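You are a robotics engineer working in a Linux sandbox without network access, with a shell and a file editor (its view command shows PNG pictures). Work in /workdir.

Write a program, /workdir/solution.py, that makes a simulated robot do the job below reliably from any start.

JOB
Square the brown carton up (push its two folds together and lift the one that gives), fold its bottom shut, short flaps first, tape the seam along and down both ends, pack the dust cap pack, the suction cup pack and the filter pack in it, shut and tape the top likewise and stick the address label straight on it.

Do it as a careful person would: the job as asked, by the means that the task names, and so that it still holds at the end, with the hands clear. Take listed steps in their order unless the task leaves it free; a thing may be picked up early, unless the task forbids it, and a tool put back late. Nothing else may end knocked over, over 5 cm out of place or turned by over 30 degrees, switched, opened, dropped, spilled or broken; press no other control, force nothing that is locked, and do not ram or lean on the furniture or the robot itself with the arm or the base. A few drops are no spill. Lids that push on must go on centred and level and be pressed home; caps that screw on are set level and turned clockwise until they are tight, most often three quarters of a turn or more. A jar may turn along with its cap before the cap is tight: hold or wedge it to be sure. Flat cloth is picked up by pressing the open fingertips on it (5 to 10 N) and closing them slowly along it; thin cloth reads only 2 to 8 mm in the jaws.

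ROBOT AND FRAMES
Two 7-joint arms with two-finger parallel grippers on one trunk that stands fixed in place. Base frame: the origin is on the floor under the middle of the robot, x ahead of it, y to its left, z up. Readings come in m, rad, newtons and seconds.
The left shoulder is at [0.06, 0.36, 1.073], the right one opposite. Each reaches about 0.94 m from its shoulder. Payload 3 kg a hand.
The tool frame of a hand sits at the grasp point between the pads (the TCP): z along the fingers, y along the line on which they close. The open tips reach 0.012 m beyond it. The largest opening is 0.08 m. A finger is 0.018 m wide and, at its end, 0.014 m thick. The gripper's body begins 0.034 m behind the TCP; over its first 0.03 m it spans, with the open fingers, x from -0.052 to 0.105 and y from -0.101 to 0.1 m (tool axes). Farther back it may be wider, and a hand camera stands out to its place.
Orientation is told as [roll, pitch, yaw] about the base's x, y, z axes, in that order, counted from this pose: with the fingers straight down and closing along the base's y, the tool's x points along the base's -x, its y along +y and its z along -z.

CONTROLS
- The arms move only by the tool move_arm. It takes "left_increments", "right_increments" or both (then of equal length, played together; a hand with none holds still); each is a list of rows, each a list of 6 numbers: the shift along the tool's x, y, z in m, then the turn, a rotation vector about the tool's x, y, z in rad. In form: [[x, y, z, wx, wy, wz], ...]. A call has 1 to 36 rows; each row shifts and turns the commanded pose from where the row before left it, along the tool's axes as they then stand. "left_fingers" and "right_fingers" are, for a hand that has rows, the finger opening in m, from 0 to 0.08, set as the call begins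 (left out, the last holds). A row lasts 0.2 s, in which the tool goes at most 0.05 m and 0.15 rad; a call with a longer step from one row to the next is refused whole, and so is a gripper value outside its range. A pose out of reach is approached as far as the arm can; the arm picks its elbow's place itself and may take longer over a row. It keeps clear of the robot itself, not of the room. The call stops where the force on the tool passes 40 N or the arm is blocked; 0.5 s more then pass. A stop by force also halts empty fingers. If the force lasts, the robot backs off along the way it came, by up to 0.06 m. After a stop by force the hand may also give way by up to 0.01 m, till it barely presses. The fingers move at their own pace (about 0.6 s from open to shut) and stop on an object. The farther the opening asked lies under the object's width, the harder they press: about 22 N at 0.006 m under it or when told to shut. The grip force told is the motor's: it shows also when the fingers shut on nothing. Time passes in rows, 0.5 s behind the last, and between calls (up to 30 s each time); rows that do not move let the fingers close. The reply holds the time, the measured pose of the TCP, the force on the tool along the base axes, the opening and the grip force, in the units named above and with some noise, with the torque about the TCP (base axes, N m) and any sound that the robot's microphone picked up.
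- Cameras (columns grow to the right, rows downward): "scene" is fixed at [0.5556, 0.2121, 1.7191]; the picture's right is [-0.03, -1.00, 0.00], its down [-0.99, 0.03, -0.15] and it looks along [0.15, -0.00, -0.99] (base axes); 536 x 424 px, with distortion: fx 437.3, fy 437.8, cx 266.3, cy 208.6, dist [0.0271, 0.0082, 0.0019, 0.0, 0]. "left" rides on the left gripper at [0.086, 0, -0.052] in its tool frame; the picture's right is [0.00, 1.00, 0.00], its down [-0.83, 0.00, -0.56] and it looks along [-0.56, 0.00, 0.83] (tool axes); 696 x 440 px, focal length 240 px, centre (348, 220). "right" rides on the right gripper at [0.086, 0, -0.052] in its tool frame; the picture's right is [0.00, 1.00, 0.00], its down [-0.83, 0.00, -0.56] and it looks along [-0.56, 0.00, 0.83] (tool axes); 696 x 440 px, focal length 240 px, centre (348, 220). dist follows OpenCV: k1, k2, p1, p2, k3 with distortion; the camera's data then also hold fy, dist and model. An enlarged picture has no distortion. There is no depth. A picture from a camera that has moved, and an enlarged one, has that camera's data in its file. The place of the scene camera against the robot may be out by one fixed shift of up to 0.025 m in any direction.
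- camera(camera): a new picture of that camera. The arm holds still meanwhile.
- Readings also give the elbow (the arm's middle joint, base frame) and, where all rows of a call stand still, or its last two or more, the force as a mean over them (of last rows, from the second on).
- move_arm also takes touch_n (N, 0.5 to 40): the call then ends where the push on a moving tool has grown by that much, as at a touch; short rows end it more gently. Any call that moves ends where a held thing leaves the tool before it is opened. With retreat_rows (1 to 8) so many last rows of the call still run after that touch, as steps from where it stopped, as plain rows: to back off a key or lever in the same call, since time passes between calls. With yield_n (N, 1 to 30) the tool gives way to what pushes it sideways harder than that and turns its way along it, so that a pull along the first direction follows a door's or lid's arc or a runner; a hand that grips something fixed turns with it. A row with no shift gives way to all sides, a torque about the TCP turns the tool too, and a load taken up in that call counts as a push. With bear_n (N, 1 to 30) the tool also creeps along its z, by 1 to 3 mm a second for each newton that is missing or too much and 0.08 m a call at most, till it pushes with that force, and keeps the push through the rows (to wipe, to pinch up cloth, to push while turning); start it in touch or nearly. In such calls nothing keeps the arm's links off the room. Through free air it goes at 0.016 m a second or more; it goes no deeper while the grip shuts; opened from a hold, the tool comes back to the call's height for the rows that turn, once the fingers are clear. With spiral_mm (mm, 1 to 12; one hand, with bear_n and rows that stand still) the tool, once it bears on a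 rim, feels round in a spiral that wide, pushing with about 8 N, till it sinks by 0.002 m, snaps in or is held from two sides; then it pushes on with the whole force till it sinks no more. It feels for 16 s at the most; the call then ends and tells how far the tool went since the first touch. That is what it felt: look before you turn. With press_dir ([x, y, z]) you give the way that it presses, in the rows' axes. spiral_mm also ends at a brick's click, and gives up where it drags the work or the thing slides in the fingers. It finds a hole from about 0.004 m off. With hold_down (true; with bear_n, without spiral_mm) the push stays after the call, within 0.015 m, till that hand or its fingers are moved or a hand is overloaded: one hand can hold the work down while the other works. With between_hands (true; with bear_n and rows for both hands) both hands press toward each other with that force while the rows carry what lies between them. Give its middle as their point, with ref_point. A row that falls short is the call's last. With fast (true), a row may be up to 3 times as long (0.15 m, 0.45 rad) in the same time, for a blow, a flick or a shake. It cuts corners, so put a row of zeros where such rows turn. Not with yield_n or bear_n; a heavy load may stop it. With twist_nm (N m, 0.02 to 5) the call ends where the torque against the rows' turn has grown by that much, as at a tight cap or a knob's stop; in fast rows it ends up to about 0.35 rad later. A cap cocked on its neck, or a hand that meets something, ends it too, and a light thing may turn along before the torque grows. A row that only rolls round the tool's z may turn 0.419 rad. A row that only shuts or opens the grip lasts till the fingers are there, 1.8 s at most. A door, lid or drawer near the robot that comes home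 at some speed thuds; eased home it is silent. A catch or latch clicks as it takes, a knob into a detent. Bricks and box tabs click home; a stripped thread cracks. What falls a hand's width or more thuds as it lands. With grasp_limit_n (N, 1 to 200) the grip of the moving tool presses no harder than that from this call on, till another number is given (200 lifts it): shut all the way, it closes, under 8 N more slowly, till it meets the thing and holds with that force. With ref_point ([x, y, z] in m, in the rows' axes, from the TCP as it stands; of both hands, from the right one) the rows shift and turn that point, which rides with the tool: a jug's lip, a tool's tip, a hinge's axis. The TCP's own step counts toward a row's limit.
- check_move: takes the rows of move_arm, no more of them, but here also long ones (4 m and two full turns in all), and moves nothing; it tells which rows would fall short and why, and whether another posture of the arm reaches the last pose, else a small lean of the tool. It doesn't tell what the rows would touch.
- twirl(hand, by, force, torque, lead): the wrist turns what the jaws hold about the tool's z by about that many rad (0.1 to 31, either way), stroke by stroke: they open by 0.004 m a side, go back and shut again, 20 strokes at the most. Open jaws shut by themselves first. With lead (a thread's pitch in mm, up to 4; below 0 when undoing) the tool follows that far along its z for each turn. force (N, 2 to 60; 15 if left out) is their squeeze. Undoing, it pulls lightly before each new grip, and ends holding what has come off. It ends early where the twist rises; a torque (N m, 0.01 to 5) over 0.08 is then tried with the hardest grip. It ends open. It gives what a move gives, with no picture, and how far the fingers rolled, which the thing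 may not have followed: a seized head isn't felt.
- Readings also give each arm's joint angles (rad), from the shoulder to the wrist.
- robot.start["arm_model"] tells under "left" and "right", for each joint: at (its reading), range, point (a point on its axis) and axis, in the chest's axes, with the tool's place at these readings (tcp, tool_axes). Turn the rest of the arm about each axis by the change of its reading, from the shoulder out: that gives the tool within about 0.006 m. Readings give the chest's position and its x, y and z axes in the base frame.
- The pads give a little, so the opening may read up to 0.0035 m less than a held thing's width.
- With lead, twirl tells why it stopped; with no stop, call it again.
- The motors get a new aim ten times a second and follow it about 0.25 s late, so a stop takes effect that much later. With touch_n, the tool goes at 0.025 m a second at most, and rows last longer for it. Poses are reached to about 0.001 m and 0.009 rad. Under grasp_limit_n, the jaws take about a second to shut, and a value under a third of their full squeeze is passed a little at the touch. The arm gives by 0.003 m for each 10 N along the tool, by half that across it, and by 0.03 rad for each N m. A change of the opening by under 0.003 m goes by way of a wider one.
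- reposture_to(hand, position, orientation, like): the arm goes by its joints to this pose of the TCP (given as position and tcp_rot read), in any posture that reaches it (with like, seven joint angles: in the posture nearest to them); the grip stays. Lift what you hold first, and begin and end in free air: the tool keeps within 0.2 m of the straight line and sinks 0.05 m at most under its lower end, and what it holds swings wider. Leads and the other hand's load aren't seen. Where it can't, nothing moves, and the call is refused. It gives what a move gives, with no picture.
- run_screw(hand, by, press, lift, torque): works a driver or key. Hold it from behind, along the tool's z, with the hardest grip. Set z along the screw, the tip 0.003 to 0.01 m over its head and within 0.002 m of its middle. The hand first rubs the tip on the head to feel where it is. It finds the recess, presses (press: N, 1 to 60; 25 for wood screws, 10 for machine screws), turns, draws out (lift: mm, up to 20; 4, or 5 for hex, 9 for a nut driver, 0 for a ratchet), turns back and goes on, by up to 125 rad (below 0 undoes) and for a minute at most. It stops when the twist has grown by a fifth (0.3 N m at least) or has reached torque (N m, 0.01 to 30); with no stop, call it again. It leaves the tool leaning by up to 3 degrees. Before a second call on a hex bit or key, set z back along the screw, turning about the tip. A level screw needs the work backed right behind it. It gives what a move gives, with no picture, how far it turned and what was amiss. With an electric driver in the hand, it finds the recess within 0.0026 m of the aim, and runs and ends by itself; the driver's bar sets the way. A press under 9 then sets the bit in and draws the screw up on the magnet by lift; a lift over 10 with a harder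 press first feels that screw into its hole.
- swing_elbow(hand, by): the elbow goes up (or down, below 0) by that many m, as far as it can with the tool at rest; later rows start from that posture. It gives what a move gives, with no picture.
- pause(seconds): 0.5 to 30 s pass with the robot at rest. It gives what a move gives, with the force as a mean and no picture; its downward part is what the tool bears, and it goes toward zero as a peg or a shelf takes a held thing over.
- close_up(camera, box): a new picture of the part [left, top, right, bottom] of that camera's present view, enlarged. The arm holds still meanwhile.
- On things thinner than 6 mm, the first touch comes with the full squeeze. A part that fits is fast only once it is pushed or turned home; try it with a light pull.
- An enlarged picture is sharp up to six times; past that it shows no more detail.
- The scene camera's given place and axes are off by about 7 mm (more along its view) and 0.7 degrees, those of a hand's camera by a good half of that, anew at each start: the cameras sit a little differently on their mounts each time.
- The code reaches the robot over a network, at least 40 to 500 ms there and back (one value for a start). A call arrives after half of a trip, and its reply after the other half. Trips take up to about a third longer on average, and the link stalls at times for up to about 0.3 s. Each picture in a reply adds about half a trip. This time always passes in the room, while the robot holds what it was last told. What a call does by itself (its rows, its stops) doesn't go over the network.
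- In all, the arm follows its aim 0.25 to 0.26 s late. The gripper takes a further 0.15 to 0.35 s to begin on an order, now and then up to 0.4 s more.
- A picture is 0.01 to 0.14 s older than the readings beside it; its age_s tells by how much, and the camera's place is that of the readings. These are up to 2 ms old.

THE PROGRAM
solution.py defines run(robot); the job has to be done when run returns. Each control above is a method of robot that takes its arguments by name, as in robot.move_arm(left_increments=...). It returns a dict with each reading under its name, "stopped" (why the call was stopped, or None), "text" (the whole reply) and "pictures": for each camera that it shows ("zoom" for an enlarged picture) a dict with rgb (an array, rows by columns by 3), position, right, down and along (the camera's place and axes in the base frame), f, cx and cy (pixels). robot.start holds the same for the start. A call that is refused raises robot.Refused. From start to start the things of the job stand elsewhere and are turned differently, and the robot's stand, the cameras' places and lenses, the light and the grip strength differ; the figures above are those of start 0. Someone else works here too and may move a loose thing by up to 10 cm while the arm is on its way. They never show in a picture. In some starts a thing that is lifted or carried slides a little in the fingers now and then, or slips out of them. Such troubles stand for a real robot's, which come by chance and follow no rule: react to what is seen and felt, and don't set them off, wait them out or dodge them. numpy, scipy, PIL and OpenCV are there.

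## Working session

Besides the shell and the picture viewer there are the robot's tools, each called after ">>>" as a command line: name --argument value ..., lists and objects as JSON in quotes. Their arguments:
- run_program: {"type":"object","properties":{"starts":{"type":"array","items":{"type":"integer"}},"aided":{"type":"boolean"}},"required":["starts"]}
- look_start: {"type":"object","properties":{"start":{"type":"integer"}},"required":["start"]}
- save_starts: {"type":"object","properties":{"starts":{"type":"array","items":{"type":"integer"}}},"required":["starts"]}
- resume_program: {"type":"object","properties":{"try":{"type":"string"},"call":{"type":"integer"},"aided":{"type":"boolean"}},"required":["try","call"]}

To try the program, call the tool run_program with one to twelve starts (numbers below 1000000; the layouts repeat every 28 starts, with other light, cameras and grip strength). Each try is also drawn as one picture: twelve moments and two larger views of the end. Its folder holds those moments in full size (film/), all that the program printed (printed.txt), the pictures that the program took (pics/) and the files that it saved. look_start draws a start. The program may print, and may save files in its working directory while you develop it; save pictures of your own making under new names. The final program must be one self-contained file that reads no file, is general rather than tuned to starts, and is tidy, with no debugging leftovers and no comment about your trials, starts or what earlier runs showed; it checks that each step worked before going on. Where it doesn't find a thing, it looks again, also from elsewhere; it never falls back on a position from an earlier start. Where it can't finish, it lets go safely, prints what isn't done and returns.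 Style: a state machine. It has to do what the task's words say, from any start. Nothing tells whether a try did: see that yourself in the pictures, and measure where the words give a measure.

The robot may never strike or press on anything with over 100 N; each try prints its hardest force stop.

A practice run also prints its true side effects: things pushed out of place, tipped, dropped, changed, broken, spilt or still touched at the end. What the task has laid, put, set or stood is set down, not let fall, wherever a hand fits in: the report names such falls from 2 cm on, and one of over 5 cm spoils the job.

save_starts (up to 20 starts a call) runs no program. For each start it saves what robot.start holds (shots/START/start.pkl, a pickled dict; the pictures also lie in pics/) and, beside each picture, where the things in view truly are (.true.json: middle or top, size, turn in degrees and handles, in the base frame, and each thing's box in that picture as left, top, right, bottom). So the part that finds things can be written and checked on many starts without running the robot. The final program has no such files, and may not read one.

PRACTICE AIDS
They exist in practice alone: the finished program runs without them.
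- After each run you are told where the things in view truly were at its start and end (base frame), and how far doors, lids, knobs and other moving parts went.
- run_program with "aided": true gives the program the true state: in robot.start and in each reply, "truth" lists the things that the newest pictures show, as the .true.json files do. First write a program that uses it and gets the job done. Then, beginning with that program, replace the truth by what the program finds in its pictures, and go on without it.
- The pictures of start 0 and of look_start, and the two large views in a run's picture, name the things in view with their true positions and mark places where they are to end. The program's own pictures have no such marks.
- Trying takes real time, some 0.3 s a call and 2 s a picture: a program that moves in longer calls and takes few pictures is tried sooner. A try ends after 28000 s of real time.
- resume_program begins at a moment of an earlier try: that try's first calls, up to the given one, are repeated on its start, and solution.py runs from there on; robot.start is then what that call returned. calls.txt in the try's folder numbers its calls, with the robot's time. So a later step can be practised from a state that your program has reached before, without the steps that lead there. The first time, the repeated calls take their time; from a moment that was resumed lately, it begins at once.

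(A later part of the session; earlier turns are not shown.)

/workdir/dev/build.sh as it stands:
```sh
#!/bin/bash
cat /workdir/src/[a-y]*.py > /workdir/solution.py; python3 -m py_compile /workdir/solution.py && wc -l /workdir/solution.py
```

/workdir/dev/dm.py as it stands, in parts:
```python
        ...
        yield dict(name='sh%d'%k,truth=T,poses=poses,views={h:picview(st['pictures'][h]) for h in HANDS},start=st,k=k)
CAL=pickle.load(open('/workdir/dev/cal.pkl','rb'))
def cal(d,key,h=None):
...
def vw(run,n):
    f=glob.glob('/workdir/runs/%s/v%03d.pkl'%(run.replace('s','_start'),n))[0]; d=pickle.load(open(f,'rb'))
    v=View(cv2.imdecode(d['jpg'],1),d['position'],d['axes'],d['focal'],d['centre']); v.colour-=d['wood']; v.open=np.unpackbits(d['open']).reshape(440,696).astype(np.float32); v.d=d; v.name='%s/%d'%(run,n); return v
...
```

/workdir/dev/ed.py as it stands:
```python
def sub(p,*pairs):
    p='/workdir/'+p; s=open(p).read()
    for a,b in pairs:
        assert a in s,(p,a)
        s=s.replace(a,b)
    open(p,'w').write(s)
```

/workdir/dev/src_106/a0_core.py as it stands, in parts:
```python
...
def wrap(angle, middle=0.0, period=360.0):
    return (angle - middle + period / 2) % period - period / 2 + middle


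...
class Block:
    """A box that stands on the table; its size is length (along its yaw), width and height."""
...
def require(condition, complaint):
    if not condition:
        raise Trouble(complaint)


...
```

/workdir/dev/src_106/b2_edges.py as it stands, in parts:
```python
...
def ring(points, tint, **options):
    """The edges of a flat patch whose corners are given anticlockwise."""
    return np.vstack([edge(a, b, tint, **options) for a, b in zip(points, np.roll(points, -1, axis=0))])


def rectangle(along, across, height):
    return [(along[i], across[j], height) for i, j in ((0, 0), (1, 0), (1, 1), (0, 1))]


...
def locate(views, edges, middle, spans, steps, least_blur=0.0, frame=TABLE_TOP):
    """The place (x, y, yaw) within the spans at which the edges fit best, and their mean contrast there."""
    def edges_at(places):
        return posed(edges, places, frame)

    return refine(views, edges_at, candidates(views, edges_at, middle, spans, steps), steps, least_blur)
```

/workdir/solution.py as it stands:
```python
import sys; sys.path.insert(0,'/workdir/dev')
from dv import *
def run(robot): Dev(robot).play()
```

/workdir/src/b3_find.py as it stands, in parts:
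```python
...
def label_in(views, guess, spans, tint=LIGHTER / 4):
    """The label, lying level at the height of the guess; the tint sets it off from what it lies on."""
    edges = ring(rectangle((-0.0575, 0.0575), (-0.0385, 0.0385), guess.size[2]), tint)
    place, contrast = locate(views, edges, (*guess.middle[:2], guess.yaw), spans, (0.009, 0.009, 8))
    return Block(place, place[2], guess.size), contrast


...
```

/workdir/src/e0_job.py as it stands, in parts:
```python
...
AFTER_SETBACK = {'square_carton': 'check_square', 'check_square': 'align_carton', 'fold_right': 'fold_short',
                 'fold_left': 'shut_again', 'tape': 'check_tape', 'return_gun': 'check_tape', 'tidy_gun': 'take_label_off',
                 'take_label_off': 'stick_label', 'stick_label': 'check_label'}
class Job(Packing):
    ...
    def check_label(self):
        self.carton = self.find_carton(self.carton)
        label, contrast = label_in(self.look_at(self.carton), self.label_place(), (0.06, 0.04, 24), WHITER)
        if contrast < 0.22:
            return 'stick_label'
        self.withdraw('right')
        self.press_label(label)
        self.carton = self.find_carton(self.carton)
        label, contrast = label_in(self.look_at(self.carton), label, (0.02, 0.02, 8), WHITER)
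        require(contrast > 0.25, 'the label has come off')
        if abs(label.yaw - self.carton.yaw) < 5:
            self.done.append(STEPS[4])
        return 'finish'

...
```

>>> run_program --starts '[156,157,161,162,164,165,166,167,168,169,170,171]' --aided true

```text
start 156: the program ran to its end; ended at 1352 s after 530 calls; force stops 0; side effects: none; picture: runs/107_start156/film.png
truly, at the start (base frame, m): dust cap pack middle [0.708, -0.02, 0.76], turned -30.0 degrees; brown carton inside top [0.742, 0.341, 0.818], turned -128.0 degrees; suction cup pack middle [0.85, -0.11, 0.758], turned 35.0 degrees; filter pack middle [0.634, -0.13, 0.756], turned 29.0 degrees; address label middle [0.851, 0.021, 0.815], turned -89.0 degrees; brown carton back bottom flap middle [0.615, 0.249, 0.751], turned to 0.0 degrees (shut 90.0, open 0.0); brown carton front bottom flap middle [0.707, 0.368, 0.742], turned to 0.0 degrees (shut 90.0, open 0.0); brown carton left bottom flap middle [0.732, 0.393, 0.748], turned to 0.0 degrees (shut 90.0, open 0.0); brown carton back wall middle [0.684, 0.196, 0.751], turned to 178.0 degrees (shut 90.0, open 0.0); brown carton right wall middle [0.662, 0.168, 0.744], turned to 2.0 degrees (shut 90.0, open 0.0); brown carton left wall middle [0.797, 0.343, 0.748], turned to 2.0 degrees (shut 90.0, open 0.0); brown carton back top flap middle [0.752, 0.144, 0.751], turned to 0.0 degrees (shut 90.0, open 0.0); brown carton right top flap middle [0.728, 0.118, 0.744], turned to -0.0 degrees (shut 90.0, open 0.0); brown carton front top flap middle [0.844, 0.262, 0.742], turned to 0.0 degrees (shut 90.0, open 0.0); brown carton left top flap middle [0.862, 0.292, 0.748], turned to 0.0 degrees (shut 90.0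, open 0.0)
truly, at the end (base frame, m): brown carton middle [0.578, 0.26, 0.79], turned 33.0 degrees; address label middle [0.629, 0.169, 0.84], turned -56.0 degrees; red tape gun middle [0.753, 0.662, 0.769], turned -27.0 degrees; brown carton front top flap middle [0.598, 0.228, 0.838], turned to 90.2 degrees (shut 90.0, open 0.0)
truly, parts that move: brown carton back bottom flap turns from 90 (shut) to 0 (open) degrees: 0 at the start, 0 to 90.3 on the way, 90 at the end; brown carton front bottom flap turns from 90 (shut) to 0 (open) degrees: 0 at the start, 0 to 90.3 on the way, 90 at the end; brown carton left bottom flap turns from 90 (shut) to 0 (open) degrees: 0 at the start, 0 to 116.4 on the way, 89.7 at the end; brown carton back wall turns from 90 (shut) to 0 (open) degrees: 178 at the start, 48.4 to 178 on the way, 91.1 at the end; brown carton right wall turns from 90 (shut) to 0 (open) degrees: 2 at the start, 2 to 131.6 on the way, 88.9 at the end; brown carton left wall turns from 90 (shut) to 0 (open) degrees: 2 at the start, 2 to 131.6 on the way, 88.9 at the end; brown carton back top flap turns from 90 (shut) to 0 (open) degrees: 0 at the start, -2 to 90.3 on the way, 90.2 at the end; brown carton right top flap turns from 90 (shut) to 0 (open) degrees: -0 at the start, -0 to 119.3 on the way, 89.9 at the end
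; done; 5; calls; 530; ##########################; #183 return_gun: stopped in row 13 (left hand): the held thing left

start 157: the program ran to its end; ended at 1339 s after 569 calls; force stops 1, the hardest at 40 N; side effects: none; picture: runs/107_start157/film.png
truly, at the start (base frame, m): dust cap pack middle [0.608, -0.052, 0.76], turned -105.0 degrees; brown carton inside top [0.584, 0.424, 0.818], turned -84.0 degrees; suction cup pack middle [0.682, 0.111, 0.758], turned 93.0 degrees; filter pack middle [0.699, -0.192, 0.756], turned 141.0 degrees; address label middle [0.851, -0.009, 0.815], turned -65.0 degrees; brown carton left bottom flap middle [0.54, 0.454, 0.748], turned to 0.0 degrees (shut 90.0, open 0.0); brown carton front bottom flap middle [0.54, 0.419, 0.742], turned to 0.0 degrees (shut 90.0, open 0.0); brown carton back bottom flap middle [0.557, 0.27, 0.751], turned to 0.0 degrees (shut 90.0, open 0.0); brown carton right bottom flap middle [0.565, 0.236, 0.744], turned to -0.0 degrees (shut 90.0, open 0.0); brown carton left wall middle [0.622, 0.463, 0.748], turned to 2.0 degrees (shut 90.0, open 0.0); brown carton back wall middle [0.643, 0.28, 0.751], turned to 178.0 degrees (shut 90.0, open 0.0); brown carton right wall middle [0.647, 0.244, 0.744], turned to 2.0 degrees (shut 90.0, open 0.0); brown carton left top flap middle [0.704, 0.473, 0.748], turned to 0.0 degrees (shut 90.0, open 0.0); label feeder middle [0.875, 0.002, 0.777], turned -65.0 degrees; brown carton front top flap middle [0.712, 0.438, 0.742], turned to 0.0 degrees (shut 90.0, open 0.0); brown carton back top flap middle [0.728, 0.289, 0.751], turned to 0.0 degrees (shut 90.0, open 0.0)
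truly, at the end (base frame, m): brown carton middle [0.583, 0.259, 0.79], turned 32.0 degrees; address label middle [0.629, 0.165, 0.84], turned -56.0 degrees; red tape gun middle [0.722, 0.641, 0.769], turned -1.0 degrees; brown carton front top flap middle [0.603, 0.226, 0.838], turned to 90.2 degrees (shut 90.0, open 0.0)
truly, parts that move: brown carton left bottom flap turns from 90 (shut) to 0 (open) degrees: 0 at the start, 0 to 127.7 on the way, 89.7 at the end; brown carton front bottom flap turns from 90 (shut) to 0 (open) degrees: 0 at the start, 0 to 90.3 on the way, 90 at the end; brown carton back bottom flap turns from 90 (shut) to 0 (open) degrees: 0 at the start, 0 to 90.3 on the way, 90 at the end; brown carton right bottom flap turns from 90 (shut) to 0 (open) degrees: -0 at the start, -0 to 114.1 on the way, 89.7 at the end; brown carton left wall turns from 90 (shut) to 0 (open) degrees: 2 at the start, 2 to 131.9 on the way, 89.2 at the end; brown carton back wall turns from 90 (shut) to 0 (open) degrees: 178 at the start, 48.1 to 178 on the way, 90.8 at the end; brown carton right wall turns from 90 (shut) to 0 (open) degrees: 2 at the start, 2 to 131.9 on the way, 89.2 at the end; brown carton left top flap turns from 90 (shut) to 0 (open) degrees: 0 at the start, 0 to 117.2 on the way, 90 at the end
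; done; 5; calls; 569; ##########################; #305 pack: something is in the way of the fingers; #325 pack: stopped in row 5 (left hand): the held thing left

start 161: the program ran to its end; ended at 1263 s after 540 calls; force stops 0; side effects: none; picture: runs/107_start161/film.png
truly, at the start (base frame, m): dust cap pack middle [0.724, -0.059, 0.76], turned 5.0 degrees; brown carton inside top [0.684, 0.416, 0.818], turned -102.0 degrees; suction cup pack middle [0.74, 0.038, 0.758], turned -111.0 degrees; filter pack middle [0.652, -0.18, 0.756], turned 15.0 degrees; address label middle [0.878, -0.017, 0.815], turned -74.0 degrees; brown carton left bottom flap middle [0.652, 0.459, 0.748], turned to 0.0 degrees (shut 90.0, open 0.0); brown carton front bottom flap middle [0.641, 0.425, 0.742], turned to 0.0 degrees (shut 90.0, open 0.0); brown carton back bottom flap middle [0.609, 0.279, 0.751], turned to 0.0 degrees (shut 90.0, open 0.0); brown carton right bottom flap middle [0.605, 0.244, 0.744], turned to -0.0 degrees (shut 90.0, open 0.0); brown carton left wall middle [0.733, 0.441, 0.748], turned to 2.0 degrees (shut 90.0, open 0.0); label feeder middle [0.903, -0.009, 0.777], turned -74.0 degrees; brown carton right wall middle [0.686, 0.226, 0.744], turned to 2.0 degrees (shut 90.0, open 0.0); brown carton back wall middle [0.693, 0.26, 0.751], turned to 178.0 degrees (shut 90.0, open 0.0); brown carton right top flap middle [0.767, 0.209, 0.744], turned to -0.0 degrees (shut 90.0, open 0.0); brown carton back top flap middle [0.778, 0.242, 0.751], turned to 0.0 degrees (shut 90.0, open 0.0); brown carton left top flap middle [0.813, 0.424, 0.748], turned to 0.0 degrees (shut 90.0, open 0.0)
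truly, at the end (base frame, m): brown carton middle [0.586, 0.26, 0.79], turned 33.0 degrees; address label middle [0.639, 0.168, 0.84], turned -56.0 degrees; brown carton front top flap middle [0.607, 0.228, 0.838], turned to 90.1 degrees (shut 90.0, open 0.0); red tape gun middle [0.826, 0.645, 0.769], turned 1.0 degrees
truly, parts that move: brown carton left bottom flap turns from 90 (shut) to 0 (open) degrees: 0 at the start, 0 to 115.1 on the way, 89.7 at the end; brown carton front bottom flap turns from 90 (shut) to 0 (open) degrees: 0 at the start, 0 to 90.3 on the way, 90 at the end; brown carton back bottom flap turns from 90 (shut) to 0 (open) degrees: 0 at the start, 0 to 90.3 on the way, 90 at the end; brown carton right bottom flap turns from 90 (shut) to 0 (open) degrees: -0 at the start, -0 to 126.1 on the way, 89.7 at the end; brown carton left wall turns from 90 (shut) to 0 (open) degrees: 2 at the start, 2 to 131.3 on the way, 89.4 at the end; brown carton right wall turns from 90 (shut) to 0 (open) degrees: 2 at the start, 2 to 131.3 on the way, 89.4 at the end; brown carton back wall turns from 90 (shut) to 0 (open) degrees: 178 at the start, 48.7 to 178 on the way, 90.6 at the end; brown carton right top flap turns from 90 (shut) to 0 (open) degrees: -0 at the start, -0 to 119.2 on the way, 89.9 at the end
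; done; 5; calls; 540; ##########################

start 162: the program ran to its end; ended at 1236 s after 501 calls; force stops 0; side effects: none; picture: runs/107_start162/film.png
truly, at the start (base frame, m): dust cap pack middle [0.687, 0.014, 0.76], turned 7.0 degrees; brown carton inside top [0.674, 0.36, 0.818], turned -79.0 degrees; suction cup pack middle [0.856, -0.144, 0.758], turned 124.0 degrees; filter pack middle [0.723, -0.097, 0.756], turned 99.0 degrees; address label middle [0.843, -0.011, 0.815], turned -70.0 degrees; brown carton left bottom flap middle [0.628, 0.387, 0.748], turned to 0.0 degrees (shut 90.0, open 0.0); brown carton front bottom flap middle [0.631, 0.352, 0.742], turned to 0.0 degrees (shut 90.0, open 0.0); label feeder middle [0.868, -0.002, 0.777], turned -70.0 degrees; brown carton left wall middle [0.709, 0.403, 0.748], turned to 2.0 degrees (shut 90.0, open 0.0); brown carton right bottom flap middle [0.671, 0.171, 0.744], turned to -0.0 degrees (shut 90.0, open 0.0); brown carton back bottom flap middle [0.66, 0.205, 0.751], turned to 0.0 degrees (shut 90.0, open 0.0); brown carton right wall middle [0.752, 0.187, 0.744], turned to 2.0 degrees (shut 90.0, open 0.0); brown carton back wall middle [0.745, 0.222, 0.751], turned to 178.0 degrees (shut 90.0, open 0.0); brown carton left top flap middle [0.789, 0.419, 0.748], turned to 0.0 degrees (shut 90.0, open 0.0); brown carton front top flap middle [0.8, 0.386, 0.742], turned to 0.0 degrees (shut 90.0, open 0.0); brown carton back top flap middle [0.83, 0.239, 0.751], turned to 0.0 degrees (shut 90.0, open 0.0)
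truly, at the end (base frame, m): brown carton middle [0.582, 0.264, 0.79], turned 33.0 degrees; address label middle [0.63, 0.172, 0.84], turned -57.0 degrees; red tape gun middle [0.788, 0.618, 0.769], turned -1.0 degrees; brown carton front top flap middle [0.603, 0.232, 0.838], turned to 90.2 degrees (shut 90.0, open 0.0); brown carton right top flap middle [0.686, 0.24, 0.834], turned to 90.0 degrees (shut 90.0, open 0.0)
truly, parts that move: brown carton left bottom flap turns from 90 (shut) to 0 (open) degrees: 0 at the start, 0 to 123.6 on the way, 89.7 at the end; brown carton front bottom flap turns from 90 (shut) to 0 (open) degrees: 0 at the start, 0 to 90.3 on the way, 90 at the end; brown carton left wall turns from 90 (shut) to 0 (open) degrees: 2 at the start, 2 to 135 on the way, 90 at the end; brown carton right bottom flap turns from 90 (shut) to 0 (open) degrees: -0 at the start, -0 to 115.5 on the way, 89.7 at the end; brown carton back bottom flap turns from 90 (shut) to 0 (open) degrees: 0 at the start, 0 to 90.3 on the way, 90 at the end; brown carton right wall turns from 90 (shut) to 0 (open) degrees: 2 at the start, 2 to 135 on the way, 90 at the end; brown carton back wall turns from 90 (shut) to 0 (open) degrees: 178 at the start, 45 to 178 on the way, 90 at the end; brown carton left top flap turns from 90 (shut) to 0 (open) degrees: 0 at the start, 0 to 114.7 on the way, 90 at the end
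; done; 5; calls; 501; ##########################

start 164: the program ran to its end; ended at 1192 s after 502 calls; force stops 0; side effects: none; picture: runs/107_start164/film.png
truly, at the start (base frame, m): dust cap pack middle [0.681, 0.041, 0.76], turned 30.0 degrees; brown carton inside top [0.747, 0.379, 0.818], turned -118.0 degrees; suction cup pack middle [0.643, -0.1, 0.758], turned 102.0 degrees; filter pack middle [0.823, -0.105, 0.756], turned -16.0 degrees; address label middle [0.853, 0.015, 0.815], turned -86.0 degrees; brown carton back bottom flap middle [0.638, 0.266, 0.751], turned to 0.0 degrees (shut 90.0, open 0.0); brown carton right bottom flap middle [0.625, 0.234, 0.744], turned to -0.0 degrees (shut 90.0, open 0.0); brown carton front bottom flap middle [0.708, 0.399, 0.742], turned to 0.0 degrees (shut 90.0, open 0.0); brown carton back wall middle [0.714, 0.226, 0.751], turned to 178.0 degrees (shut 90.0, open 0.0); brown carton left bottom flap middle [0.727, 0.428, 0.748], turned to 0.0 degrees (shut 90.0, open 0.0); brown carton right wall middle [0.698, 0.195, 0.744], turned to 2.0 degrees (shut 90.0, open 0.0); label feeder middle [0.879, 0.017, 0.777], turned -86.0 degrees; brown carton left wall middle [0.8, 0.39, 0.748], turned to 2.0 degrees (shut 90.0, open 0.0); brown carton back top flap middle [0.791, 0.186, 0.751], turned to 0.0 degrees (shut 90.0, open 0.0); brown carton right top flap middle [0.771, 0.157, 0.744], turned to -0.0 degrees (shut 90.0, open 0.0)
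truly, at the end (base frame, m): brown carton middle [0.576, 0.261, 0.79], turned 33.0 degrees; address label middle [0.626, 0.171, 0.84], turned -55.0 degrees; red tape gun middle [0.721, 0.633, 0.769], turned -3.0 degrees; brown carton front top flap middle [0.597, 0.229, 0.838], turned to 90.2 degrees (shut 90.0, open 0.0)
truly, parts that move: brown carton back bottom flap turns from 90 (shut) to 0 (open) degrees: 0 at the start, 0 to 90.3 on the way, 90 at the end; brown carton right bottom flap turns from 90 (shut) to 0 (open) degrees: -0 at the start, -0 to 116 on the way, 89.7 at the end; brown carton front bottom flap turns from 90 (shut) to 0 (open) degrees: 0 at the start, 0 to 90.3 on the way, 90 at the end; brown carton back wall turns from 90 (shut) to 0 (open) degrees: 178 at the start, 49.2 to 178 on the way, 91.8 at the end; brown carton left bottom flap turns from 90 (shut) to 0 (open) degrees: 0 at the start, 0 to 124.2 on the way, 89.7 at the end; brown carton right wall turns from 90 (shut) to 0 (open) degrees: 2 at the start, 2 to 130.8 on the way, 88.2 at the end; brown carton left wall turns from 90 (shut) to 0 (open) degrees: 2 at the start, 2 to 130.8 on the way, 88.2 at the end; brown carton back top flap turns from 90 (shut) to 0 (open) degrees: 0 at the start, -1.7 to 90.3 on the way, 90.3 at the end
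; done; 5; calls; 502; ##########################

start 165: the program ran to its end; ended at 1186 s after 496 calls; force stops 0; side effects: none; picture: runs/107_start165/film.png
truly, at the start (base frame, m): brown carton middle [0.713, 0.404, 0.742], turned -94.0 degrees; dust cap pack middle [0.584, -0.121, 0.76], turned 152.0 degrees; brown carton inside top [0.671, 0.407, 0.818], turned -94.0 degrees; suction cup pack middle [0.893, 0.115, 0.758], turned 15.0 degrees; filter pack middle [0.757, -0.038, 0.756], turned 171.0 degrees; address label middle [0.855, -0.005, 0.815], turned -90.0 degrees; brown carton back bottom flap middle [0.617, 0.26, 0.751], turned to 0.0 degrees (shut 90.0, open 0.0); brown carton front bottom flap middle [0.627, 0.41, 0.742], turned to 0.0 degrees (shut 90.0, open 0.0); brown carton left bottom flap middle [0.633, 0.445, 0.748], turned to 0.0 degrees (shut 90.0, open 0.0); brown carton right bottom flap middle [0.619, 0.225, 0.744], turned to -0.0 degrees (shut 90.0, open 0.0); brown carton back wall middle [0.703, 0.255, 0.751], turned to 178.0 degrees (shut 90.0, open 0.0); brown carton left wall middle [0.716, 0.439, 0.748], turned to 2.0 degrees (shut 90.0, open 0.0)
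truly, at the end (base frame, m): brown carton middle [0.584, 0.261, 0.79], turned 32.0 degrees; address label middle [0.633, 0.163, 0.84], turned -57.0 degrees; red tape gun middle [0.734, 0.62, 0.769], turned -10.0 degrees; brown carton front top flap middle [0.604, 0.229, 0.838], turned to 90.0 degrees (shut 90.0, open 0.0)
truly, parts that move: brown carton back bottom flap turns from 90 (shut) to 0 (open) degrees: 0 at the start, 0 to 90.3 on the way, 90 at the end; brown carton front bottom flap turns from 90 (shut) to 0 (open) degrees: 0 at the start, 0 to 90.3 on the way, 90 at the end; brown carton left bottom flap turns from 90 (shut) to 0 (open) degrees: 0 at the start, 0 to 115 on the way, 89.7 at the end; brown carton right bottom flap turns from 90 (shut) to 0 (open) degrees: -0 at the start, -0 to 119.9 on the way, 89.7 at the end; brown carton back wall turns from 90 (shut) to 0 (open) degrees: 178 at the start, 45 to 178 on the way, 90.4 at the end; brown carton left wall turns from 90 (shut) to 0 (open) degrees: 2 at the start, 2 to 135 on the way, 89.6 at the end; brown carton left top flap turns from 90 (shut) to 0 (open) degrees: 0 at the start, 0 to 117.7 on the way, 89.8 at the end; brown carton front top flap turns from 90 (shut) to 0 (open) degrees: 0 at the start, -81.4 to 90.3 on the way, 90 at the end
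; done; 5; calls; 496; ##########################

start 166: the program ran to its end; ended at 1160 s after 500 calls; force stops 0; side effects: none; picture: runs/107_start166/film.png
truly, at the start (base frame, m): dust cap pack middle [0.691, -0.008, 0.76], turned 43.0 degrees; brown carton inside top [0.678, 0.38, 0.818], turned -90.0 degrees; suction cup pack middle [0.641, -0.182, 0.758], turned -102.0 degrees; filter pack middle [0.773, -0.157, 0.756], turned -164.0 degrees; address label middle [0.855, -0.005, 0.815], turned -90.0 degrees; brown carton back bottom flap middle [0.634, 0.23, 0.751], turned to 0.0 degrees (shut 90.0, open 0.0); label feeder middle [0.881, -0.005, 0.777], turned -90.0 degrees; brown carton front bottom flap middle [0.634, 0.38, 0.742], turned to 0.0 degrees (shut 90.0, open 0.0); brown carton right bottom flap middle [0.638, 0.195, 0.744], turned to -0.0 degrees (shut 90.0, open 0.0); brown carton left bottom flap middle [0.638, 0.415, 0.748], turned to 0.0 degrees (shut 90.0, open 0.0); brown carton back wall middle [0.72, 0.23, 0.751], turned to 178.0 degrees (shut 90.0, open 0.0); brown carton right wall middle [0.72, 0.195, 0.744], turned to 2.0 degrees (shut 90.0, open 0.0); brown carton left wall middle [0.72, 0.415, 0.748], turned to 2.0 degrees (shut 90.0, open 0.0); brown carton right top flap middle [0.802, 0.195, 0.744], turned to -0.0 degrees (shut 90.0, open 0.0)
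truly, at the end (base frame, m): brown carton middle [0.583, 0.263, 0.79], turned 32.0 degrees; address label middle [0.629, 0.17, 0.84], turned -56.0 degrees; red tape gun middle [0.734, 0.62, 0.769], turned -11.0 degrees; brown carton front top flap middle [0.603, 0.231, 0.838], turned to 90.2 degrees (shut 90.0, open 0.0)
truly, parts that move: brown carton back bottom flap turns from 90 (shut) to 0 (open) degrees: 0 at the start, 0 to 90.3 on the way, 90 at the end; brown carton front bottom flap turns from 90 (shut) to 0 (open) degrees: 0 at the start, 0 to 90.3 on the way, 90 at the end; brown carton right bottom flap turns from 90 (shut) to 0 (open) degrees: -0 at the start, -0 to 133 on the way, 89.7 at the end; brown carton left bottom flap turns from 90 (shut) to 0 (open) degrees: 0 at the start, 0 to 114.4 on the way, 89.7 at the end; brown carton back wall turns from 90 (shut) to 0 (open) degrees: 178 at the start, 49.1 to 178 on the way, 91.7 at the end; brown carton right wall turns from 90 (shut) to 0 (open) degrees: 2 at the start, 2 to 130.9 on the way, 88.3 at the end; brown carton left wall turns from 90 (shut) to 0 (open) degrees: 2 at the start, 2 to 130.9 on the way, 88.3 at the end; brown carton right top flap turns from 90 (shut) to 0 (open) degrees: -0 at the start, -0 to 116.1 on the way, 90 at the end
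; done; 5; calls; 500; ##########################

start 167: the program ran to its end; ended at 1167 s after 495 calls; force stops 0; side effects: none; picture: runs/107_start167/film.png
truly, at the start (base frame, m): brown carton middle [0.75, 0.341, 0.742], turned -89.0 degrees; dust cap pack middle [0.64, 0.021, 0.76], turned -87.0 degrees; brown carton inside top [0.708, 0.34, 0.818], turned -89.0 degrees; suction cup pack middle [0.743, -0.003, 0.758], turned -118.0 degrees; filter pack middle [0.799, -0.136, 0.756], turned -11.0 degrees; address label middle [0.894, -0.007, 0.815], turned -97.0 degrees; brown carton front bottom flap middle [0.663, 0.339, 0.742], turned to 0.0 degrees (shut 90.0, open 0.0); brown carton left bottom flap middle [0.667, 0.374, 0.748], turned to 0.0 degrees (shut 90.0, open 0.0); brown carton back bottom flap middle [0.666, 0.189, 0.751], turned to 0.0 degrees (shut 90.0, open 0.0); brown carton right bottom flap middle [0.671, 0.154, 0.744], turned to -0.0 degrees (shut 90.0, open 0.0); brown carton left wall middle [0.749, 0.376, 0.748], turned to 2.0 degrees (shut 90.0, open 0.0); brown carton back wall middle [0.753, 0.191, 0.751], turned to 178.0 degrees (shut 90.0, open 0.0); brown carton right wall middle [0.753, 0.156, 0.744], turned to 2.0 degrees (shut 90.0, open 0.0)
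truly, at the end (base frame, m): brown carton middle [0.58, 0.261, 0.79], turned 33.0 degrees; address label middle [0.633, 0.174, 0.84], turned -55.0 degrees; red tape gun middle [0.772, 0.653, 0.769], turned 2.0 degrees; brown carton front top flap middle [0.601, 0.229, 0.838], turned to 90.2 degrees (shut 90.0, open 0.0)
truly, parts that move: brown carton front bottom flap turns from 90 (shut) to 0 (open) degrees: 0 at the start, 0 to 90.3 on the way, 90 at the end; brown carton left bottom flap turns from 90 (shut) to 0 (open) degrees: 0 at the start, 0 to 129.5 on the way, 89.7 at the end; brown carton back bottom flap turns from 90 (shut) to 0 (open) degrees: 0 at the start, 0 to 90.3 on the way, 90 at the end; brown carton right bottom flap turns from 90 (shut) to 0 (open) degrees: -0 at the start, -0 to 114.3 on the way, 89.7 at the end; brown carton left wall turns from 90 (shut) to 0 (open) degrees: 2 at the start, 2 to 130.8 on the way, 87.6 at the end; brown carton back wall turns from 90 (shut) to 0 (open) degrees: 178 at the start, 49.2 to 178 on the way, 92.4 at the end; brown carton right wall turns from 90 (shut) to 0 (open) degrees: 2 at the start, 2 to 130.8 on the way, 87.6 at the end; brown carton left top flap turns from 90 (shut) to 0 (open) degrees: 0 at the start, 0 to 117 on the way, 90 at the end
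; done; 5; calls; 495; ##########################

start 168: the program ran to its end; ended at 1262 s after 503 calls; force stops 0; side effects: none; picture: runs/107_start168/film.png
truly, at the start (base frame, m): dust cap pack middle [0.656, 0.03, 0.76], turned -29.0 degrees; brown carton inside top [0.65, 0.356, 0.818], turned -57.0 degrees; suction cup pack middle [0.898, 0.153, 0.758], turned -148.0 degrees; filter pack middle [0.612, -0.077, 0.756], turned 0.0 degrees; address label middle [0.841, -0.001, 0.815], turned -83.0 degrees; brown carton left bottom flap middle [0.598, 0.364, 0.748], turned to 0.0 degrees (shut 90.0, open 0.0); brown carton front bottom flap middle [0.613, 0.332, 0.742], turned to 0.0 degrees (shut 90.0, open 0.0); brown carton right bottom flap middle [0.718, 0.179, 0.744], turned to -0.0 degrees (shut 90.0, open 0.0); brown carton back bottom flap middle [0.695, 0.206, 0.751], turned to 0.0 degrees (shut 90.0, open 0.0); brown carton left wall middle [0.667, 0.409, 0.748], turned to 2.0 degrees (shut 90.0, open 0.0); label feeder middle [0.867, 0.002, 0.777], turned -83.0 degrees
truly, at the end (base frame, m): brown carton middle [0.586, 0.264, 0.79], turned 30.0 degrees; address label middle [0.638, 0.169, 0.84], turned -58.0 degrees; red tape gun middle [0.751, 0.598, 0.769], turned -3.0 degrees; brown carton front top flap middle [0.606, 0.231, 0.838], turned to 90.2 degrees (shut 90.0, open 0.0)
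truly, parts that move: brown carton left bottom flap turns from 90 (shut) to 0 (open) degrees: 0 at the start, 0 to 117.5 on the way, 89.7 at the end; brown carton front bottom flap turns from 90 (shut) to 0 (open) degrees: 0 at the start, 0 to 90.3 on the way, 90 at the end; brown carton right bottom flap turns from 90 (shut) to 0 (open) degrees: -0 at the start, -0 to 119.6 on the way, 89.7 at the end; brown carton back bottom flap turns from 90 (shut) to 0 (open) degrees: 0 at the start, 0 to 90.3 on the way, 90 at the end; brown carton left wall turns from 90 (shut) to 0 (open) degrees: 2 at the start, 2 to 131.8 on the way, 87.5 at the end; brown carton left top flap turns from 90 (shut) to 0 (open) degrees: 0 at the start, 0 to 116.6 on the way, 90 at the end; brown carton front top flap turns from 90 (shut) to 0 (open) degrees: 0 at the start, -81.9 to 90.3 on the way, 90.2 at the end; brown carton back wall turns from 90 (shut) to 0 (open) degrees: 178 at the start, 48.2 to 178 on the way, 92.5 at the end
; done; 4; calls; 503; ##########################

start 169: the program ran to its end; ended at 1189 s after 496 calls; force stops 0; side effects: none; picture: runs/107_start169/film.png
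truly, at the start (base frame, m): dust cap pack middle [0.589, 0.024, 0.76], turned 160.0 degrees; brown carton inside top [0.617, 0.359, 0.818], turned -93.0 degrees; suction cup pack middle [0.681, -0.024, 0.758], turned 86.0 degrees; filter pack middle [0.626, -0.151, 0.756], turned 7.0 degrees; address label middle [0.85, -0.051, 0.815], turned -92.0 degrees; brown carton left bottom flap middle [0.579, 0.397, 0.748], turned to 0.0 degrees (shut 90.0, open 0.0); brown carton front bottom flap middle [0.573, 0.362, 0.742], turned to 0.0 degrees (shut 90.0, open 0.0); brown carton left wall middle [0.661, 0.392, 0.748], turned to 2.0 degrees (shut 90.0, open 0.0); brown carton left top flap middle [0.743, 0.387, 0.748], turned to 0.0 degrees (shut 90.0, open 0.0); brown carton back bottom flap middle [0.564, 0.212, 0.751], turned to 0.0 degrees (shut 90.0, open 0.0); brown carton front top flap middle [0.745, 0.352, 0.742], turned to 0.0 degrees (shut 90.0, open 0.0); brown carton back wall middle [0.65, 0.207, 0.751], turned to 178.0 degrees (shut 90.0, open 0.0); brown carton right bottom flap middle [0.566, 0.177, 0.744], turned to -0.0 degrees (shut 90.0, open 0.0); brown carton right wall middle [0.648, 0.172, 0.744], turned to 2.0 degrees (shut 90.0, open 0.0); brown carton back top flap middle [0.737, 0.202, 0.751], turned to 0.0 degrees (shut 90.0, open 0.0); brown carton right top flap middle [0.731, 0.168, 0.744], turned to -0.0 degrees (shut 90.0, open 0.0)
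truly, at the end (base frame, m): brown carton middle [0.583, 0.264, 0.79], turned 32.0 degrees; address label middle [0.633, 0.17, 0.84], turned -58.0 degrees; red tape gun middle [0.783, 0.604, 0.769], turned -6.0 degrees; brown carton front top flap middle [0.603, 0.231, 0.838], turned to 90.2 degrees (shut 90.0, open 0.0)
truly, parts that move: brown carton left bottom flap turns from 90 (shut) to 0 (open) degrees: 0 at the start, 0 to 128.3 on the way, 89.7 at the end; brown carton front bottom flap turns from 90 (shut) to 0 (open) degrees: 0 at the start, 0 to 90.3 on the way, 90 at the end; brown carton left wall turns from 90 (shut) to 0 (open) degrees: 2 at the start, 2 to 130.6 on the way, 88.6 at the end; brown carton left top flap turns from 90 (shut) to 0 (open) degrees: 0 at the start, 0 to 117.8 on the way, 90 at the end; brown carton back bottom flap turns from 90 (shut) to 0 (open) degrees: 0 at the start, 0 to 90.3 on the way, 90 at the end; brown carton front top flap turns from 90 (shut) to 0 (open) degrees: 0 at the start, -80.1 to 90.3 on the way, 90.2 at the end; brown carton back wall turns from 90 (shut) to 0 (open) degrees: 178 at the start, 49.5 to 178 on the way, 91.4 at the end; brown carton right bottom flap turns from 90 (shut) to 0 (open) degrees: -0 at the start, -0 to 116.5 on the way, 89.7 at the end
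; done; 5; calls; 496; ##########################; #31 clear_packs: something is in the way of the fingers

start 170: the program ran to its end; ended at 1437 s after 554 calls; force stops 0; side effects: none; picture: runs/107_start170/film.png
truly, at the start (base frame, m): dust cap pack middle [0.684, -0.187, 0.76], turned 113.0 degrees; brown carton inside top [0.7, 0.363, 0.818], turned -80.0 degrees; suction cup pack middle [0.667, 0.03, 0.758], turned -175.0 degrees; filter pack middle [0.711, -0.08, 0.756], turned -21.0 degrees; address label middle [0.866, -0.019, 0.815], turned -71.0 degrees; brown carton left bottom flap middle [0.654, 0.391, 0.748], turned to 0.0 degrees (shut 90.0, open 0.0); brown carton front bottom flap middle [0.656, 0.355, 0.742], turned to 0.0 degrees (shut 90.0, open 0.0); brown carton left wall middle [0.735, 0.404, 0.748], turned to 2.0 degrees (shut 90.0, open 0.0); brown carton back bottom flap middle [0.681, 0.208, 0.751], turned to 0.0 degrees (shut 90.0, open 0.0)
truly, at the end (base frame, m): brown carton middle [0.582, 0.26, 0.79], turned 32.0 degrees; address label middle [0.634, 0.164, 0.84], turned -56.0 degrees; red tape gun middle [0.766, 0.661, 0.769], turned -20.0 degrees; brown carton front top flap middle [0.602, 0.228, 0.838], turned to 90.1 degrees (shut 90.0, open 0.0)
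truly, parts that move: brown carton left bottom flap turns from 90 (shut) to 0 (open) degrees: 0 at the start, 0 to 113.7 on the way, 89.7 at the end; brown carton front bottom flap turns from 90 (shut) to 0 (open) degrees: 0 at the start, 0 to 90.3 on the way, 90 at the end; brown carton left wall turns from 90 (shut) to 0 (open) degrees: 2 at the start, 2 to 133.1 on the way, 87.6 at the end; brown carton back bottom flap turns from 90 (shut) to 0 (open) degrees: 0 at the start, 0 to 90.3 on the way, 90 at the end; brown carton left top flap turns from 90 (shut) to 0 (open) degrees: 0 at the start, 0 to 117.5 on the way, 90 at the end; brown carton right wall turns from 90 (shut) to 0 (open) degrees: 2 at the start, 2 to 133.1 on the way, 87.6 at the end; brown carton back wall turns from 90 (shut) to 0 (open) degrees: 178 at the start, 46.9 to 178 on the way, 92.4 at the end; brown carton front top flap turns from 90 (shut) to 0 (open) degrees: 0 at the start, -82.5 to 90.3 on the way, 90.1 at the end
; done; 5; calls; 554; ##########################; #336 pack: something is in the way of the fingers; #464 return_gun: stopped in row 33 (left hand): the held thing left

start 171: the program ran to its end; ended at 1354 s after 529 calls; force stops 0; side effects: none; picture: runs/107_start171/film.png
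truly, at the start (base frame, m): dust cap pack middle [0.608, 0.06, 0.76], turned -164.0 degrees; brown carton inside top [0.712, 0.36, 0.818], turned -91.0 degrees; suction cup pack middle [0.726, 0.033, 0.758], turned -124.0 degrees; filter pack middle [0.616, -0.065, 0.756], turned -125.0 degrees; address label middle [0.833, -0.05, 0.815], turned -90.0 degrees; brown carton front bottom flap middle [0.668, 0.361, 0.742], turned to 0.0 degrees (shut 90.0, open 0.0); brown carton back bottom flap middle [0.665, 0.211, 0.751], turned to 0.0 degrees (shut 90.0, open 0.0); brown carton left bottom flap middle [0.672, 0.396, 0.748], turned to 0.0 degrees (shut 90.0, open 0.0); brown carton right bottom flap middle [0.669, 0.175, 0.744], turned to -0.0 degrees (shut 90.0, open 0.0); label feeder middle [0.859, -0.05, 0.777], turned -90.0 degrees; brown carton right wall middle [0.751, 0.174, 0.744], turned to 2.0 degrees (shut 90.0, open 0.0); brown carton back wall middle [0.752, 0.209, 0.751], turned to 178.0 degrees (shut 90.0, open 0.0); brown carton left wall middle [0.754, 0.394, 0.748], turned to 2.0 degrees (shut 90.0, open 0.0); brown carton back top flap middle [0.838, 0.208, 0.751], turned to 0.0 degrees (shut 90.0, open 0.0)
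truly, at the end (base frame, m): brown carton middle [0.59, 0.271, 0.79], turned 31.0 degrees; address label middle [0.64, 0.177, 0.84], turned -58.0 degrees; red tape gun middle [0.735, 0.665, 0.769], turned 5.0 degrees; brown carton front top flap middle [0.61, 0.238, 0.838], turned to 90.2 degrees (shut 90.0, open 0.0); brown carton right top flap middle [0.696, 0.243, 0.834], turned to 89.9 degrees (shut 90.0, open 0.0)
truly, parts that move: brown carton front bottom flap turns from 90 (shut) to 0 (open) degrees: 0 at the start, 0 to 90.3 on the way, 90 at the end; brown carton back bottom flap turns from 90 (shut) to 0 (open) degrees: 0 at the start, 0 to 90.3 on the way, 90 at the end; brown carton left bottom flap turns from 90 (shut) to 0 (open) degrees: 0 at the start, 0 to 118.2 on the way, 89.7 at the end; brown carton right bottom flap turns from 90 (shut) to 0 (open) degrees: -0 at the start, -0 to 124.7 on the way, 89.7 at the end; brown carton right wall turns from 90 (shut) to 0 (open) degrees: 2 at the start, 2 to 133.2 on the way, 87.7 at the end; brown carton back wall turns from 90 (shut) to 0 (open) degrees: 178 at the start, 46.8 to 178 on the way, 92.3 at the end; brown carton left wall turns from 90 (shut) to 0 (open) degrees: 2 at the start, 2 to 133.2 on the way, 87.7 at the end; brown carton back top flap turns from 90 (shut) to 0 (open) degrees: 0 at the start, -1.5 to 90.3 on the way, 90.2 at the end
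; done; 5; calls; 529; ##########################; #389 fetch_gun: stopped in row 2 (left hand): the held thing left
```

```bash
cd /workdir; cp -r src dev/src_107; dev/build.sh; grep -n "FIT" runs/107_start168/log.txt | tail -8 | cut -c1-200; for r in runs/10[0-7]_*; do awk '/== .* check_label/{f=1} f&&/FIT/' $r/log.txt | tail -2 | sed 's/.*FIT #[0-9]* //; s/cpu.*err/err/' | tr '\n' ' ' ; echo; done | grep label | awk '{print}' | python3 -c "
import sys,re,numpy as np
R=[]
for l in sys.stdin:
    m=re.findall(r'\] ([-\d.]+) \[([-\d. ]+)\] err \[(.*?)\]',l)
    if len(m)==2: R.append((float(m[1][0])-float(m[0][0]),float(m[0][2].split()[2]),float(m[1][2].split()[2]),float(m[1][1])))
R=np.array(R); print(len(R)); print(np.sort(R,axis=0)[[0,1,2,len(R)//2,-3,-2,-1]].round(2)); t=R[:,0]+R[:,1]-R[:,2]; print(np.sort(t).round(1))"
```

```text
2142 /workdir/solution.py
548:FIT #458 gun_in  1 [0.749 0.598] -4.0 [0.65] cpu 0.2 guess [-3. -2. -1.] roll 0 tilt 0 err [-2.1  0.2 -1. ]
553:FIT #461 carton_in  2 [0.631 0.199] 30.9 [0.26] cpu 0.6 guess [0. 0. 0.] taped 0.101 skew -2.9 err [ 3.5 -0.3  0.6]
557:FIT #464 label_in  1 [ 0.843 -0.001] 6.5 [0.39] cpu 0.1 guess [ 8.  2. -0.] err [ 2.4 -0.3 -0.5]
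567:FIT #472 hold_in [-2.1  0.  -3.7] 1.3 0.33 true [-0.001  0.01   0.044] -59.0
582:FIT #485 carton_in  2 [0.631 0.199] 30.9 [0.25] cpu 0.6 guess [-0.  0. -0.] taped 0.101 skew -3.1 err [ 3.1 -0.3  0.5]
586:FIT #488 label_in  2 [0.639 0.17 ] 36.2 [0.4] cpu 0.1 guess [ 1. -2.  5.] err [1.5 0.5 4.2]
598:FIT #499 carton_in  2 [0.631 0.199] 30.9 [0.26] cpu 0.6 guess [0. 0. 0.] taped 0.101 skew -2.9 err [ 2.8 -0.   0.7]
602:FIT #502 label_in  2 [0.639 0.17 ] 36.1 [0.4] cpu 0.1 guess [-0.  0. -0.] err [1.1 0.8 4.1]
39
[[-0.7  -0.7  -0.4   0.39]
 [-0.4  -0.4  -0.4   0.39]
 [ 0.   -0.3  -0.4   0.4 ]
 [ 1.3   0.1   0.7   0.49]
 [ 4.1   0.7   3.2   0.55]
 [ 4.9   1.4   3.8   0.56]
 [ 5.2   1.5   4.1   0.56]]
[-1.6 -0.8 -0.6 -0.4 -0.1 -0.   0.1  0.1  0.2  0.2  0.2  0.2  0.3  0.6
  0.6  0.7  0.8  0.9  0.9  1.   1.   1.1  1.1  1.2  1.2  1.2  1.3  1.3
  1.4  1.4  1.5  1.5  1.6  1.7  1.8  1.8  1.9  2.1  2.2]awk: fatal: cannot open file `runs/103_start151/log.txt' for reading: No such file or directory
```

View /workdir/runs/107_start168/film.png

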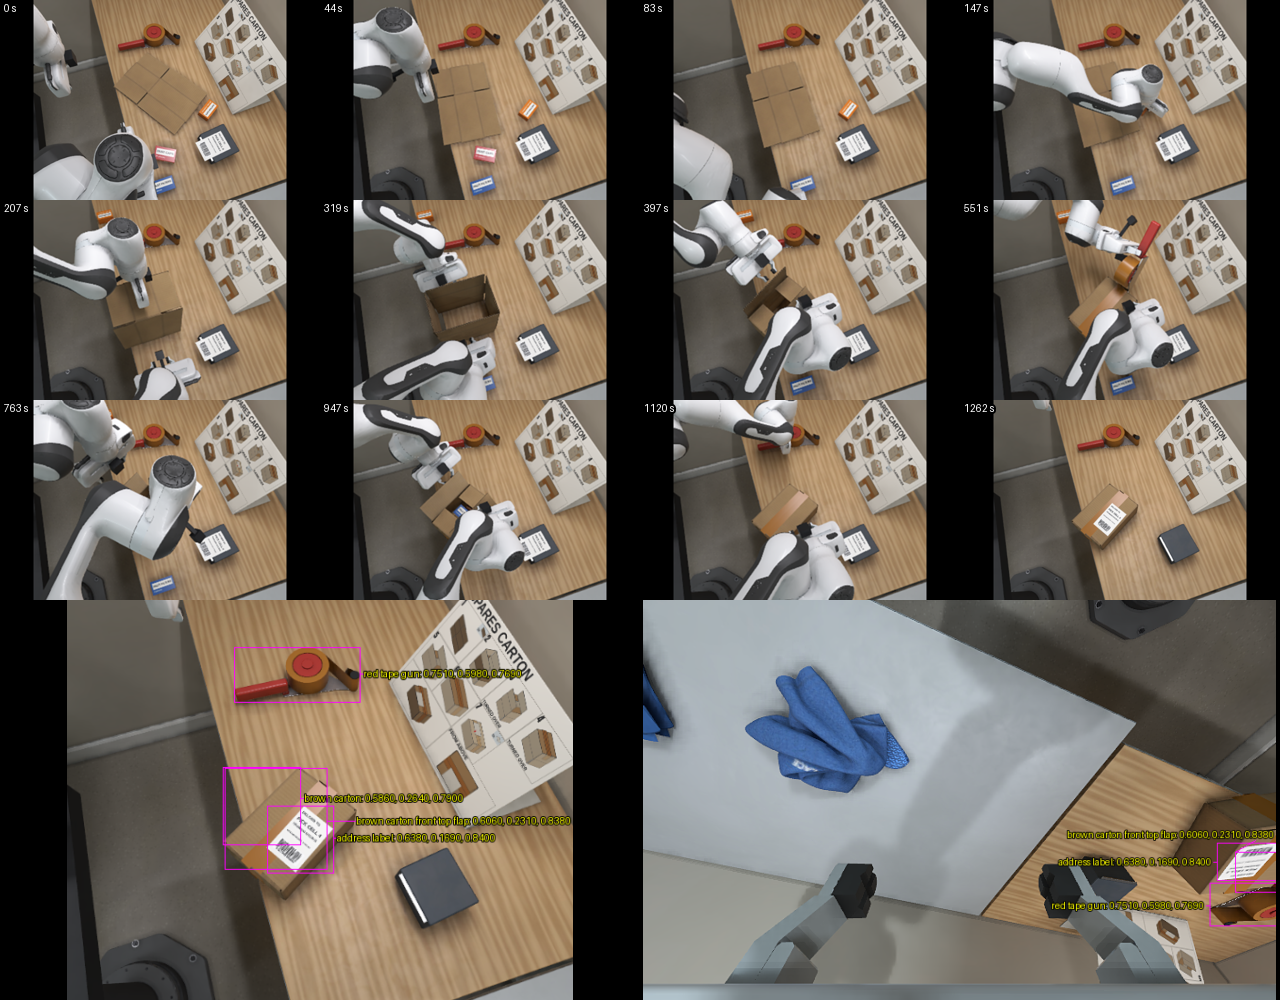

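```bash
cd /workdir; cat > /tmp/a.py <<'E'
import sys; sys.path.insert(0,'/workdir/dev')
from dm import *
from multiprocessing import Pool
L=[]
for f in sorted(glob.glob('/workdir/runs/10[0-7]_*/log.txt')):
    run=f.split('/')[-2].replace('_start','s'); st=None; c=[]
    for l in open(f):
        w=l.split()
        if l.startswith('=='): st=w[2]
        if len(w)>2 and w[2]=='camera' and st=='check_label': c.append(int(w[0][1:]))
    if len(c)>=8: L.append((run,c[-2:]))
def f(a):
    run,c=a
    V=[vw(run,n) for n in c]; t=V[1].d['truth']['address label']; C=V[0].d['carton']
    g=Block(C.at(-0.007,LABEL_SIDE),C.yaw,(*LABEL[:2],0.102)); o=[]
    for piece,blur in ((1,0),(1,0.002),(0.04,0),(0.04,0.002),(0.04,0.003)):
        e=ring(rectangle((-0.0575, 0.0575), (-0.0385, 0.0385), g.size[2]), WHITER,piece=piece)
        p,ct=locate(V,e,(*g.middle[:2],g.yaw),(0.06,0.04,24),(0.009,0.009,8),blur)
        o+=[wrap(p[2]-t['yaw']-90,0,180),ct]
    return o
R=np.array(Pool(2).map(f,L)); np.set_printoptions(linewidth=200,suppress=True); print(np.sort(R,axis=0)[[0,1,2,len(R)//2,-3,-2,-1]].round(2))
E
python3 /tmp/a.py
```

```text
[[-0.64  0.39 -0.5   0.49 -0.62  0.35 -0.52  0.46 -0.88  0.52]
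 [-0.53  0.39 -0.5   0.49 -0.58  0.36 -0.45  0.47 -0.45  0.53]
 [-0.33  0.4  -0.44  0.5  -0.54  0.36 -0.43  0.47 -0.43  0.54]
 [ 0.69  0.49  0.52  0.57  0.15  0.46  0.09  0.55  0.04  0.59]
 [ 3.19  0.55  1.41  0.61  0.79  0.54  0.69  0.59  0.56  0.61]
 [ 3.64  0.56  1.54  0.61  0.83  0.54  0.74  0.59  0.72  0.61]
 [ 4.25  0.56  2.45  0.61  1.04  0.55  0.74  0.6   0.87  0.63]]
```

```bash
cd /workdir; cat > /tmp/a.py <<'E'
import sys; sys.path.insert(0,'/workdir/dev')
from dm import *
from multiprocessing import Pool
L=[];S=[];N=[]
for f in sorted(glob.glob('/workdir/runs/10[0-7]_*/log.txt')):
    run=f.split('/')[-2].replace('_start','s'); st=None; c=[];s=[];n=[]
    for l in open(f):
        w=l.split()
        if l.startswith('=='): st=w[2]
        if len(w)>2 and w[2]=='camera':
            k=int(w[0][1:])
            if st=='take_label_off': c.append(k)
            if st=='survey': s.append(k)
    if len(c)>=3: L.append((run,c[-1:],0)); N.append((run,c[:2],2))
    if len(s)>6: S.append((run,s[5:6],1))
def f(a):
    run,c,mode=a
    V=[vw(run,n) for n in c]; t=V[-1].d['truth']['address label']; C=V[0].d['carton']; o=[]
    for piece in (1,0.04):
        if mode==2: g=Block(C.at(-0.007,LABEL_SIDE),C.yaw,(*LABEL[:2],0.102)); sp=(0.06,0.04,24)
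        elif mode==0: g=Block(vec(*t['centre'])+.004,t['yaw']+92,LABEL); sp=NEAR
        else: g=Block((.75,.05),0,LABEL); sp=(0.18,0.27,56)
        e=ring(rectangle((-0.0575, 0.0575), (-0.0385, 0.0385), g.size[2]), WHITER if mode==2 else LIGHTER/4,piece=piece)
        p,ct=locate(V,e,(*g.middle[:2],g.yaw),sp,(0.009,0.009,8))
        o+=[wrap(p[2]-t['yaw']-90,0,180),1000*np.linalg.norm(p[:2]-t['centre'][:2]),ct]
    return o
np.set_printoptions(linewidth=200,suppress=True)
for A in (L,S[::2],N):
    R=np.array(Pool(2).map(f,A)); print(len(R)); print(np.sort(R,axis=0)[[0,1,len(R)//2,-2,-1]].round(2))
E
python3 /tmp/a.py
```

```text
39
[[-0.57  0.13  0.38 -0.69  0.05  0.37]
 [-0.46  0.16  0.38 -0.52  0.22  0.37]
 [ 0.11  1.55  0.46  0.14  1.5   0.45]
 [ 0.75  2.68  0.51  0.71  2.65  0.49]
 [ 0.81  2.95  0.52  0.78  2.86  0.51]]
34
[[-0.79  0.23  0.41 -0.83  0.38  0.4 ]
 [-0.71  0.38  0.41 -0.76  0.58  0.4 ]
 [-0.05  2.87  0.49 -0.07  2.8   0.47]
 [ 0.45  5.99  0.53  0.57  5.72  0.52]
 [ 0.84  6.67  0.53  0.68  6.28  0.52]]
39
[[ 11.79 198.44   0.08   8.83 178.94   0.09]
 [ 15.69 199.17   0.08   9.18 184.16   0.09]
 [ 35.91 241.51   0.11  32.13 238.5    0.12]
 [ 64.39 277.51   0.14  50.72 277.54   0.17]
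 [ 67.15 284.3    0.15  54.78 286.5    0.17]]
```

```bash
cd /workdir; cat > /tmp/e.py <<'E'
import sys; sys.path.insert(0,'/workdir/dev')
from ed import sub
sub('src/b3_find.py',("guess.size[2]), tint)","guess.size[2]), tint, piece=0.04)"))
sub('src/e0_job.py',("if contrast < 0.22:","if contrast < 0.24:"),("require(contrast > 0.25, 'the label has come off')","require(contrast > 0.24, 'the label has come off')"))
E
python3 /tmp/e.py; rm -rf dev/src_107; cp -r src dev/src_107; dev/build.sh; python3 -m pyflakes solution.py 2>&1 | head
```

```text
2142 /workdir/solution.py
python3.13: No module named pyflakes
```

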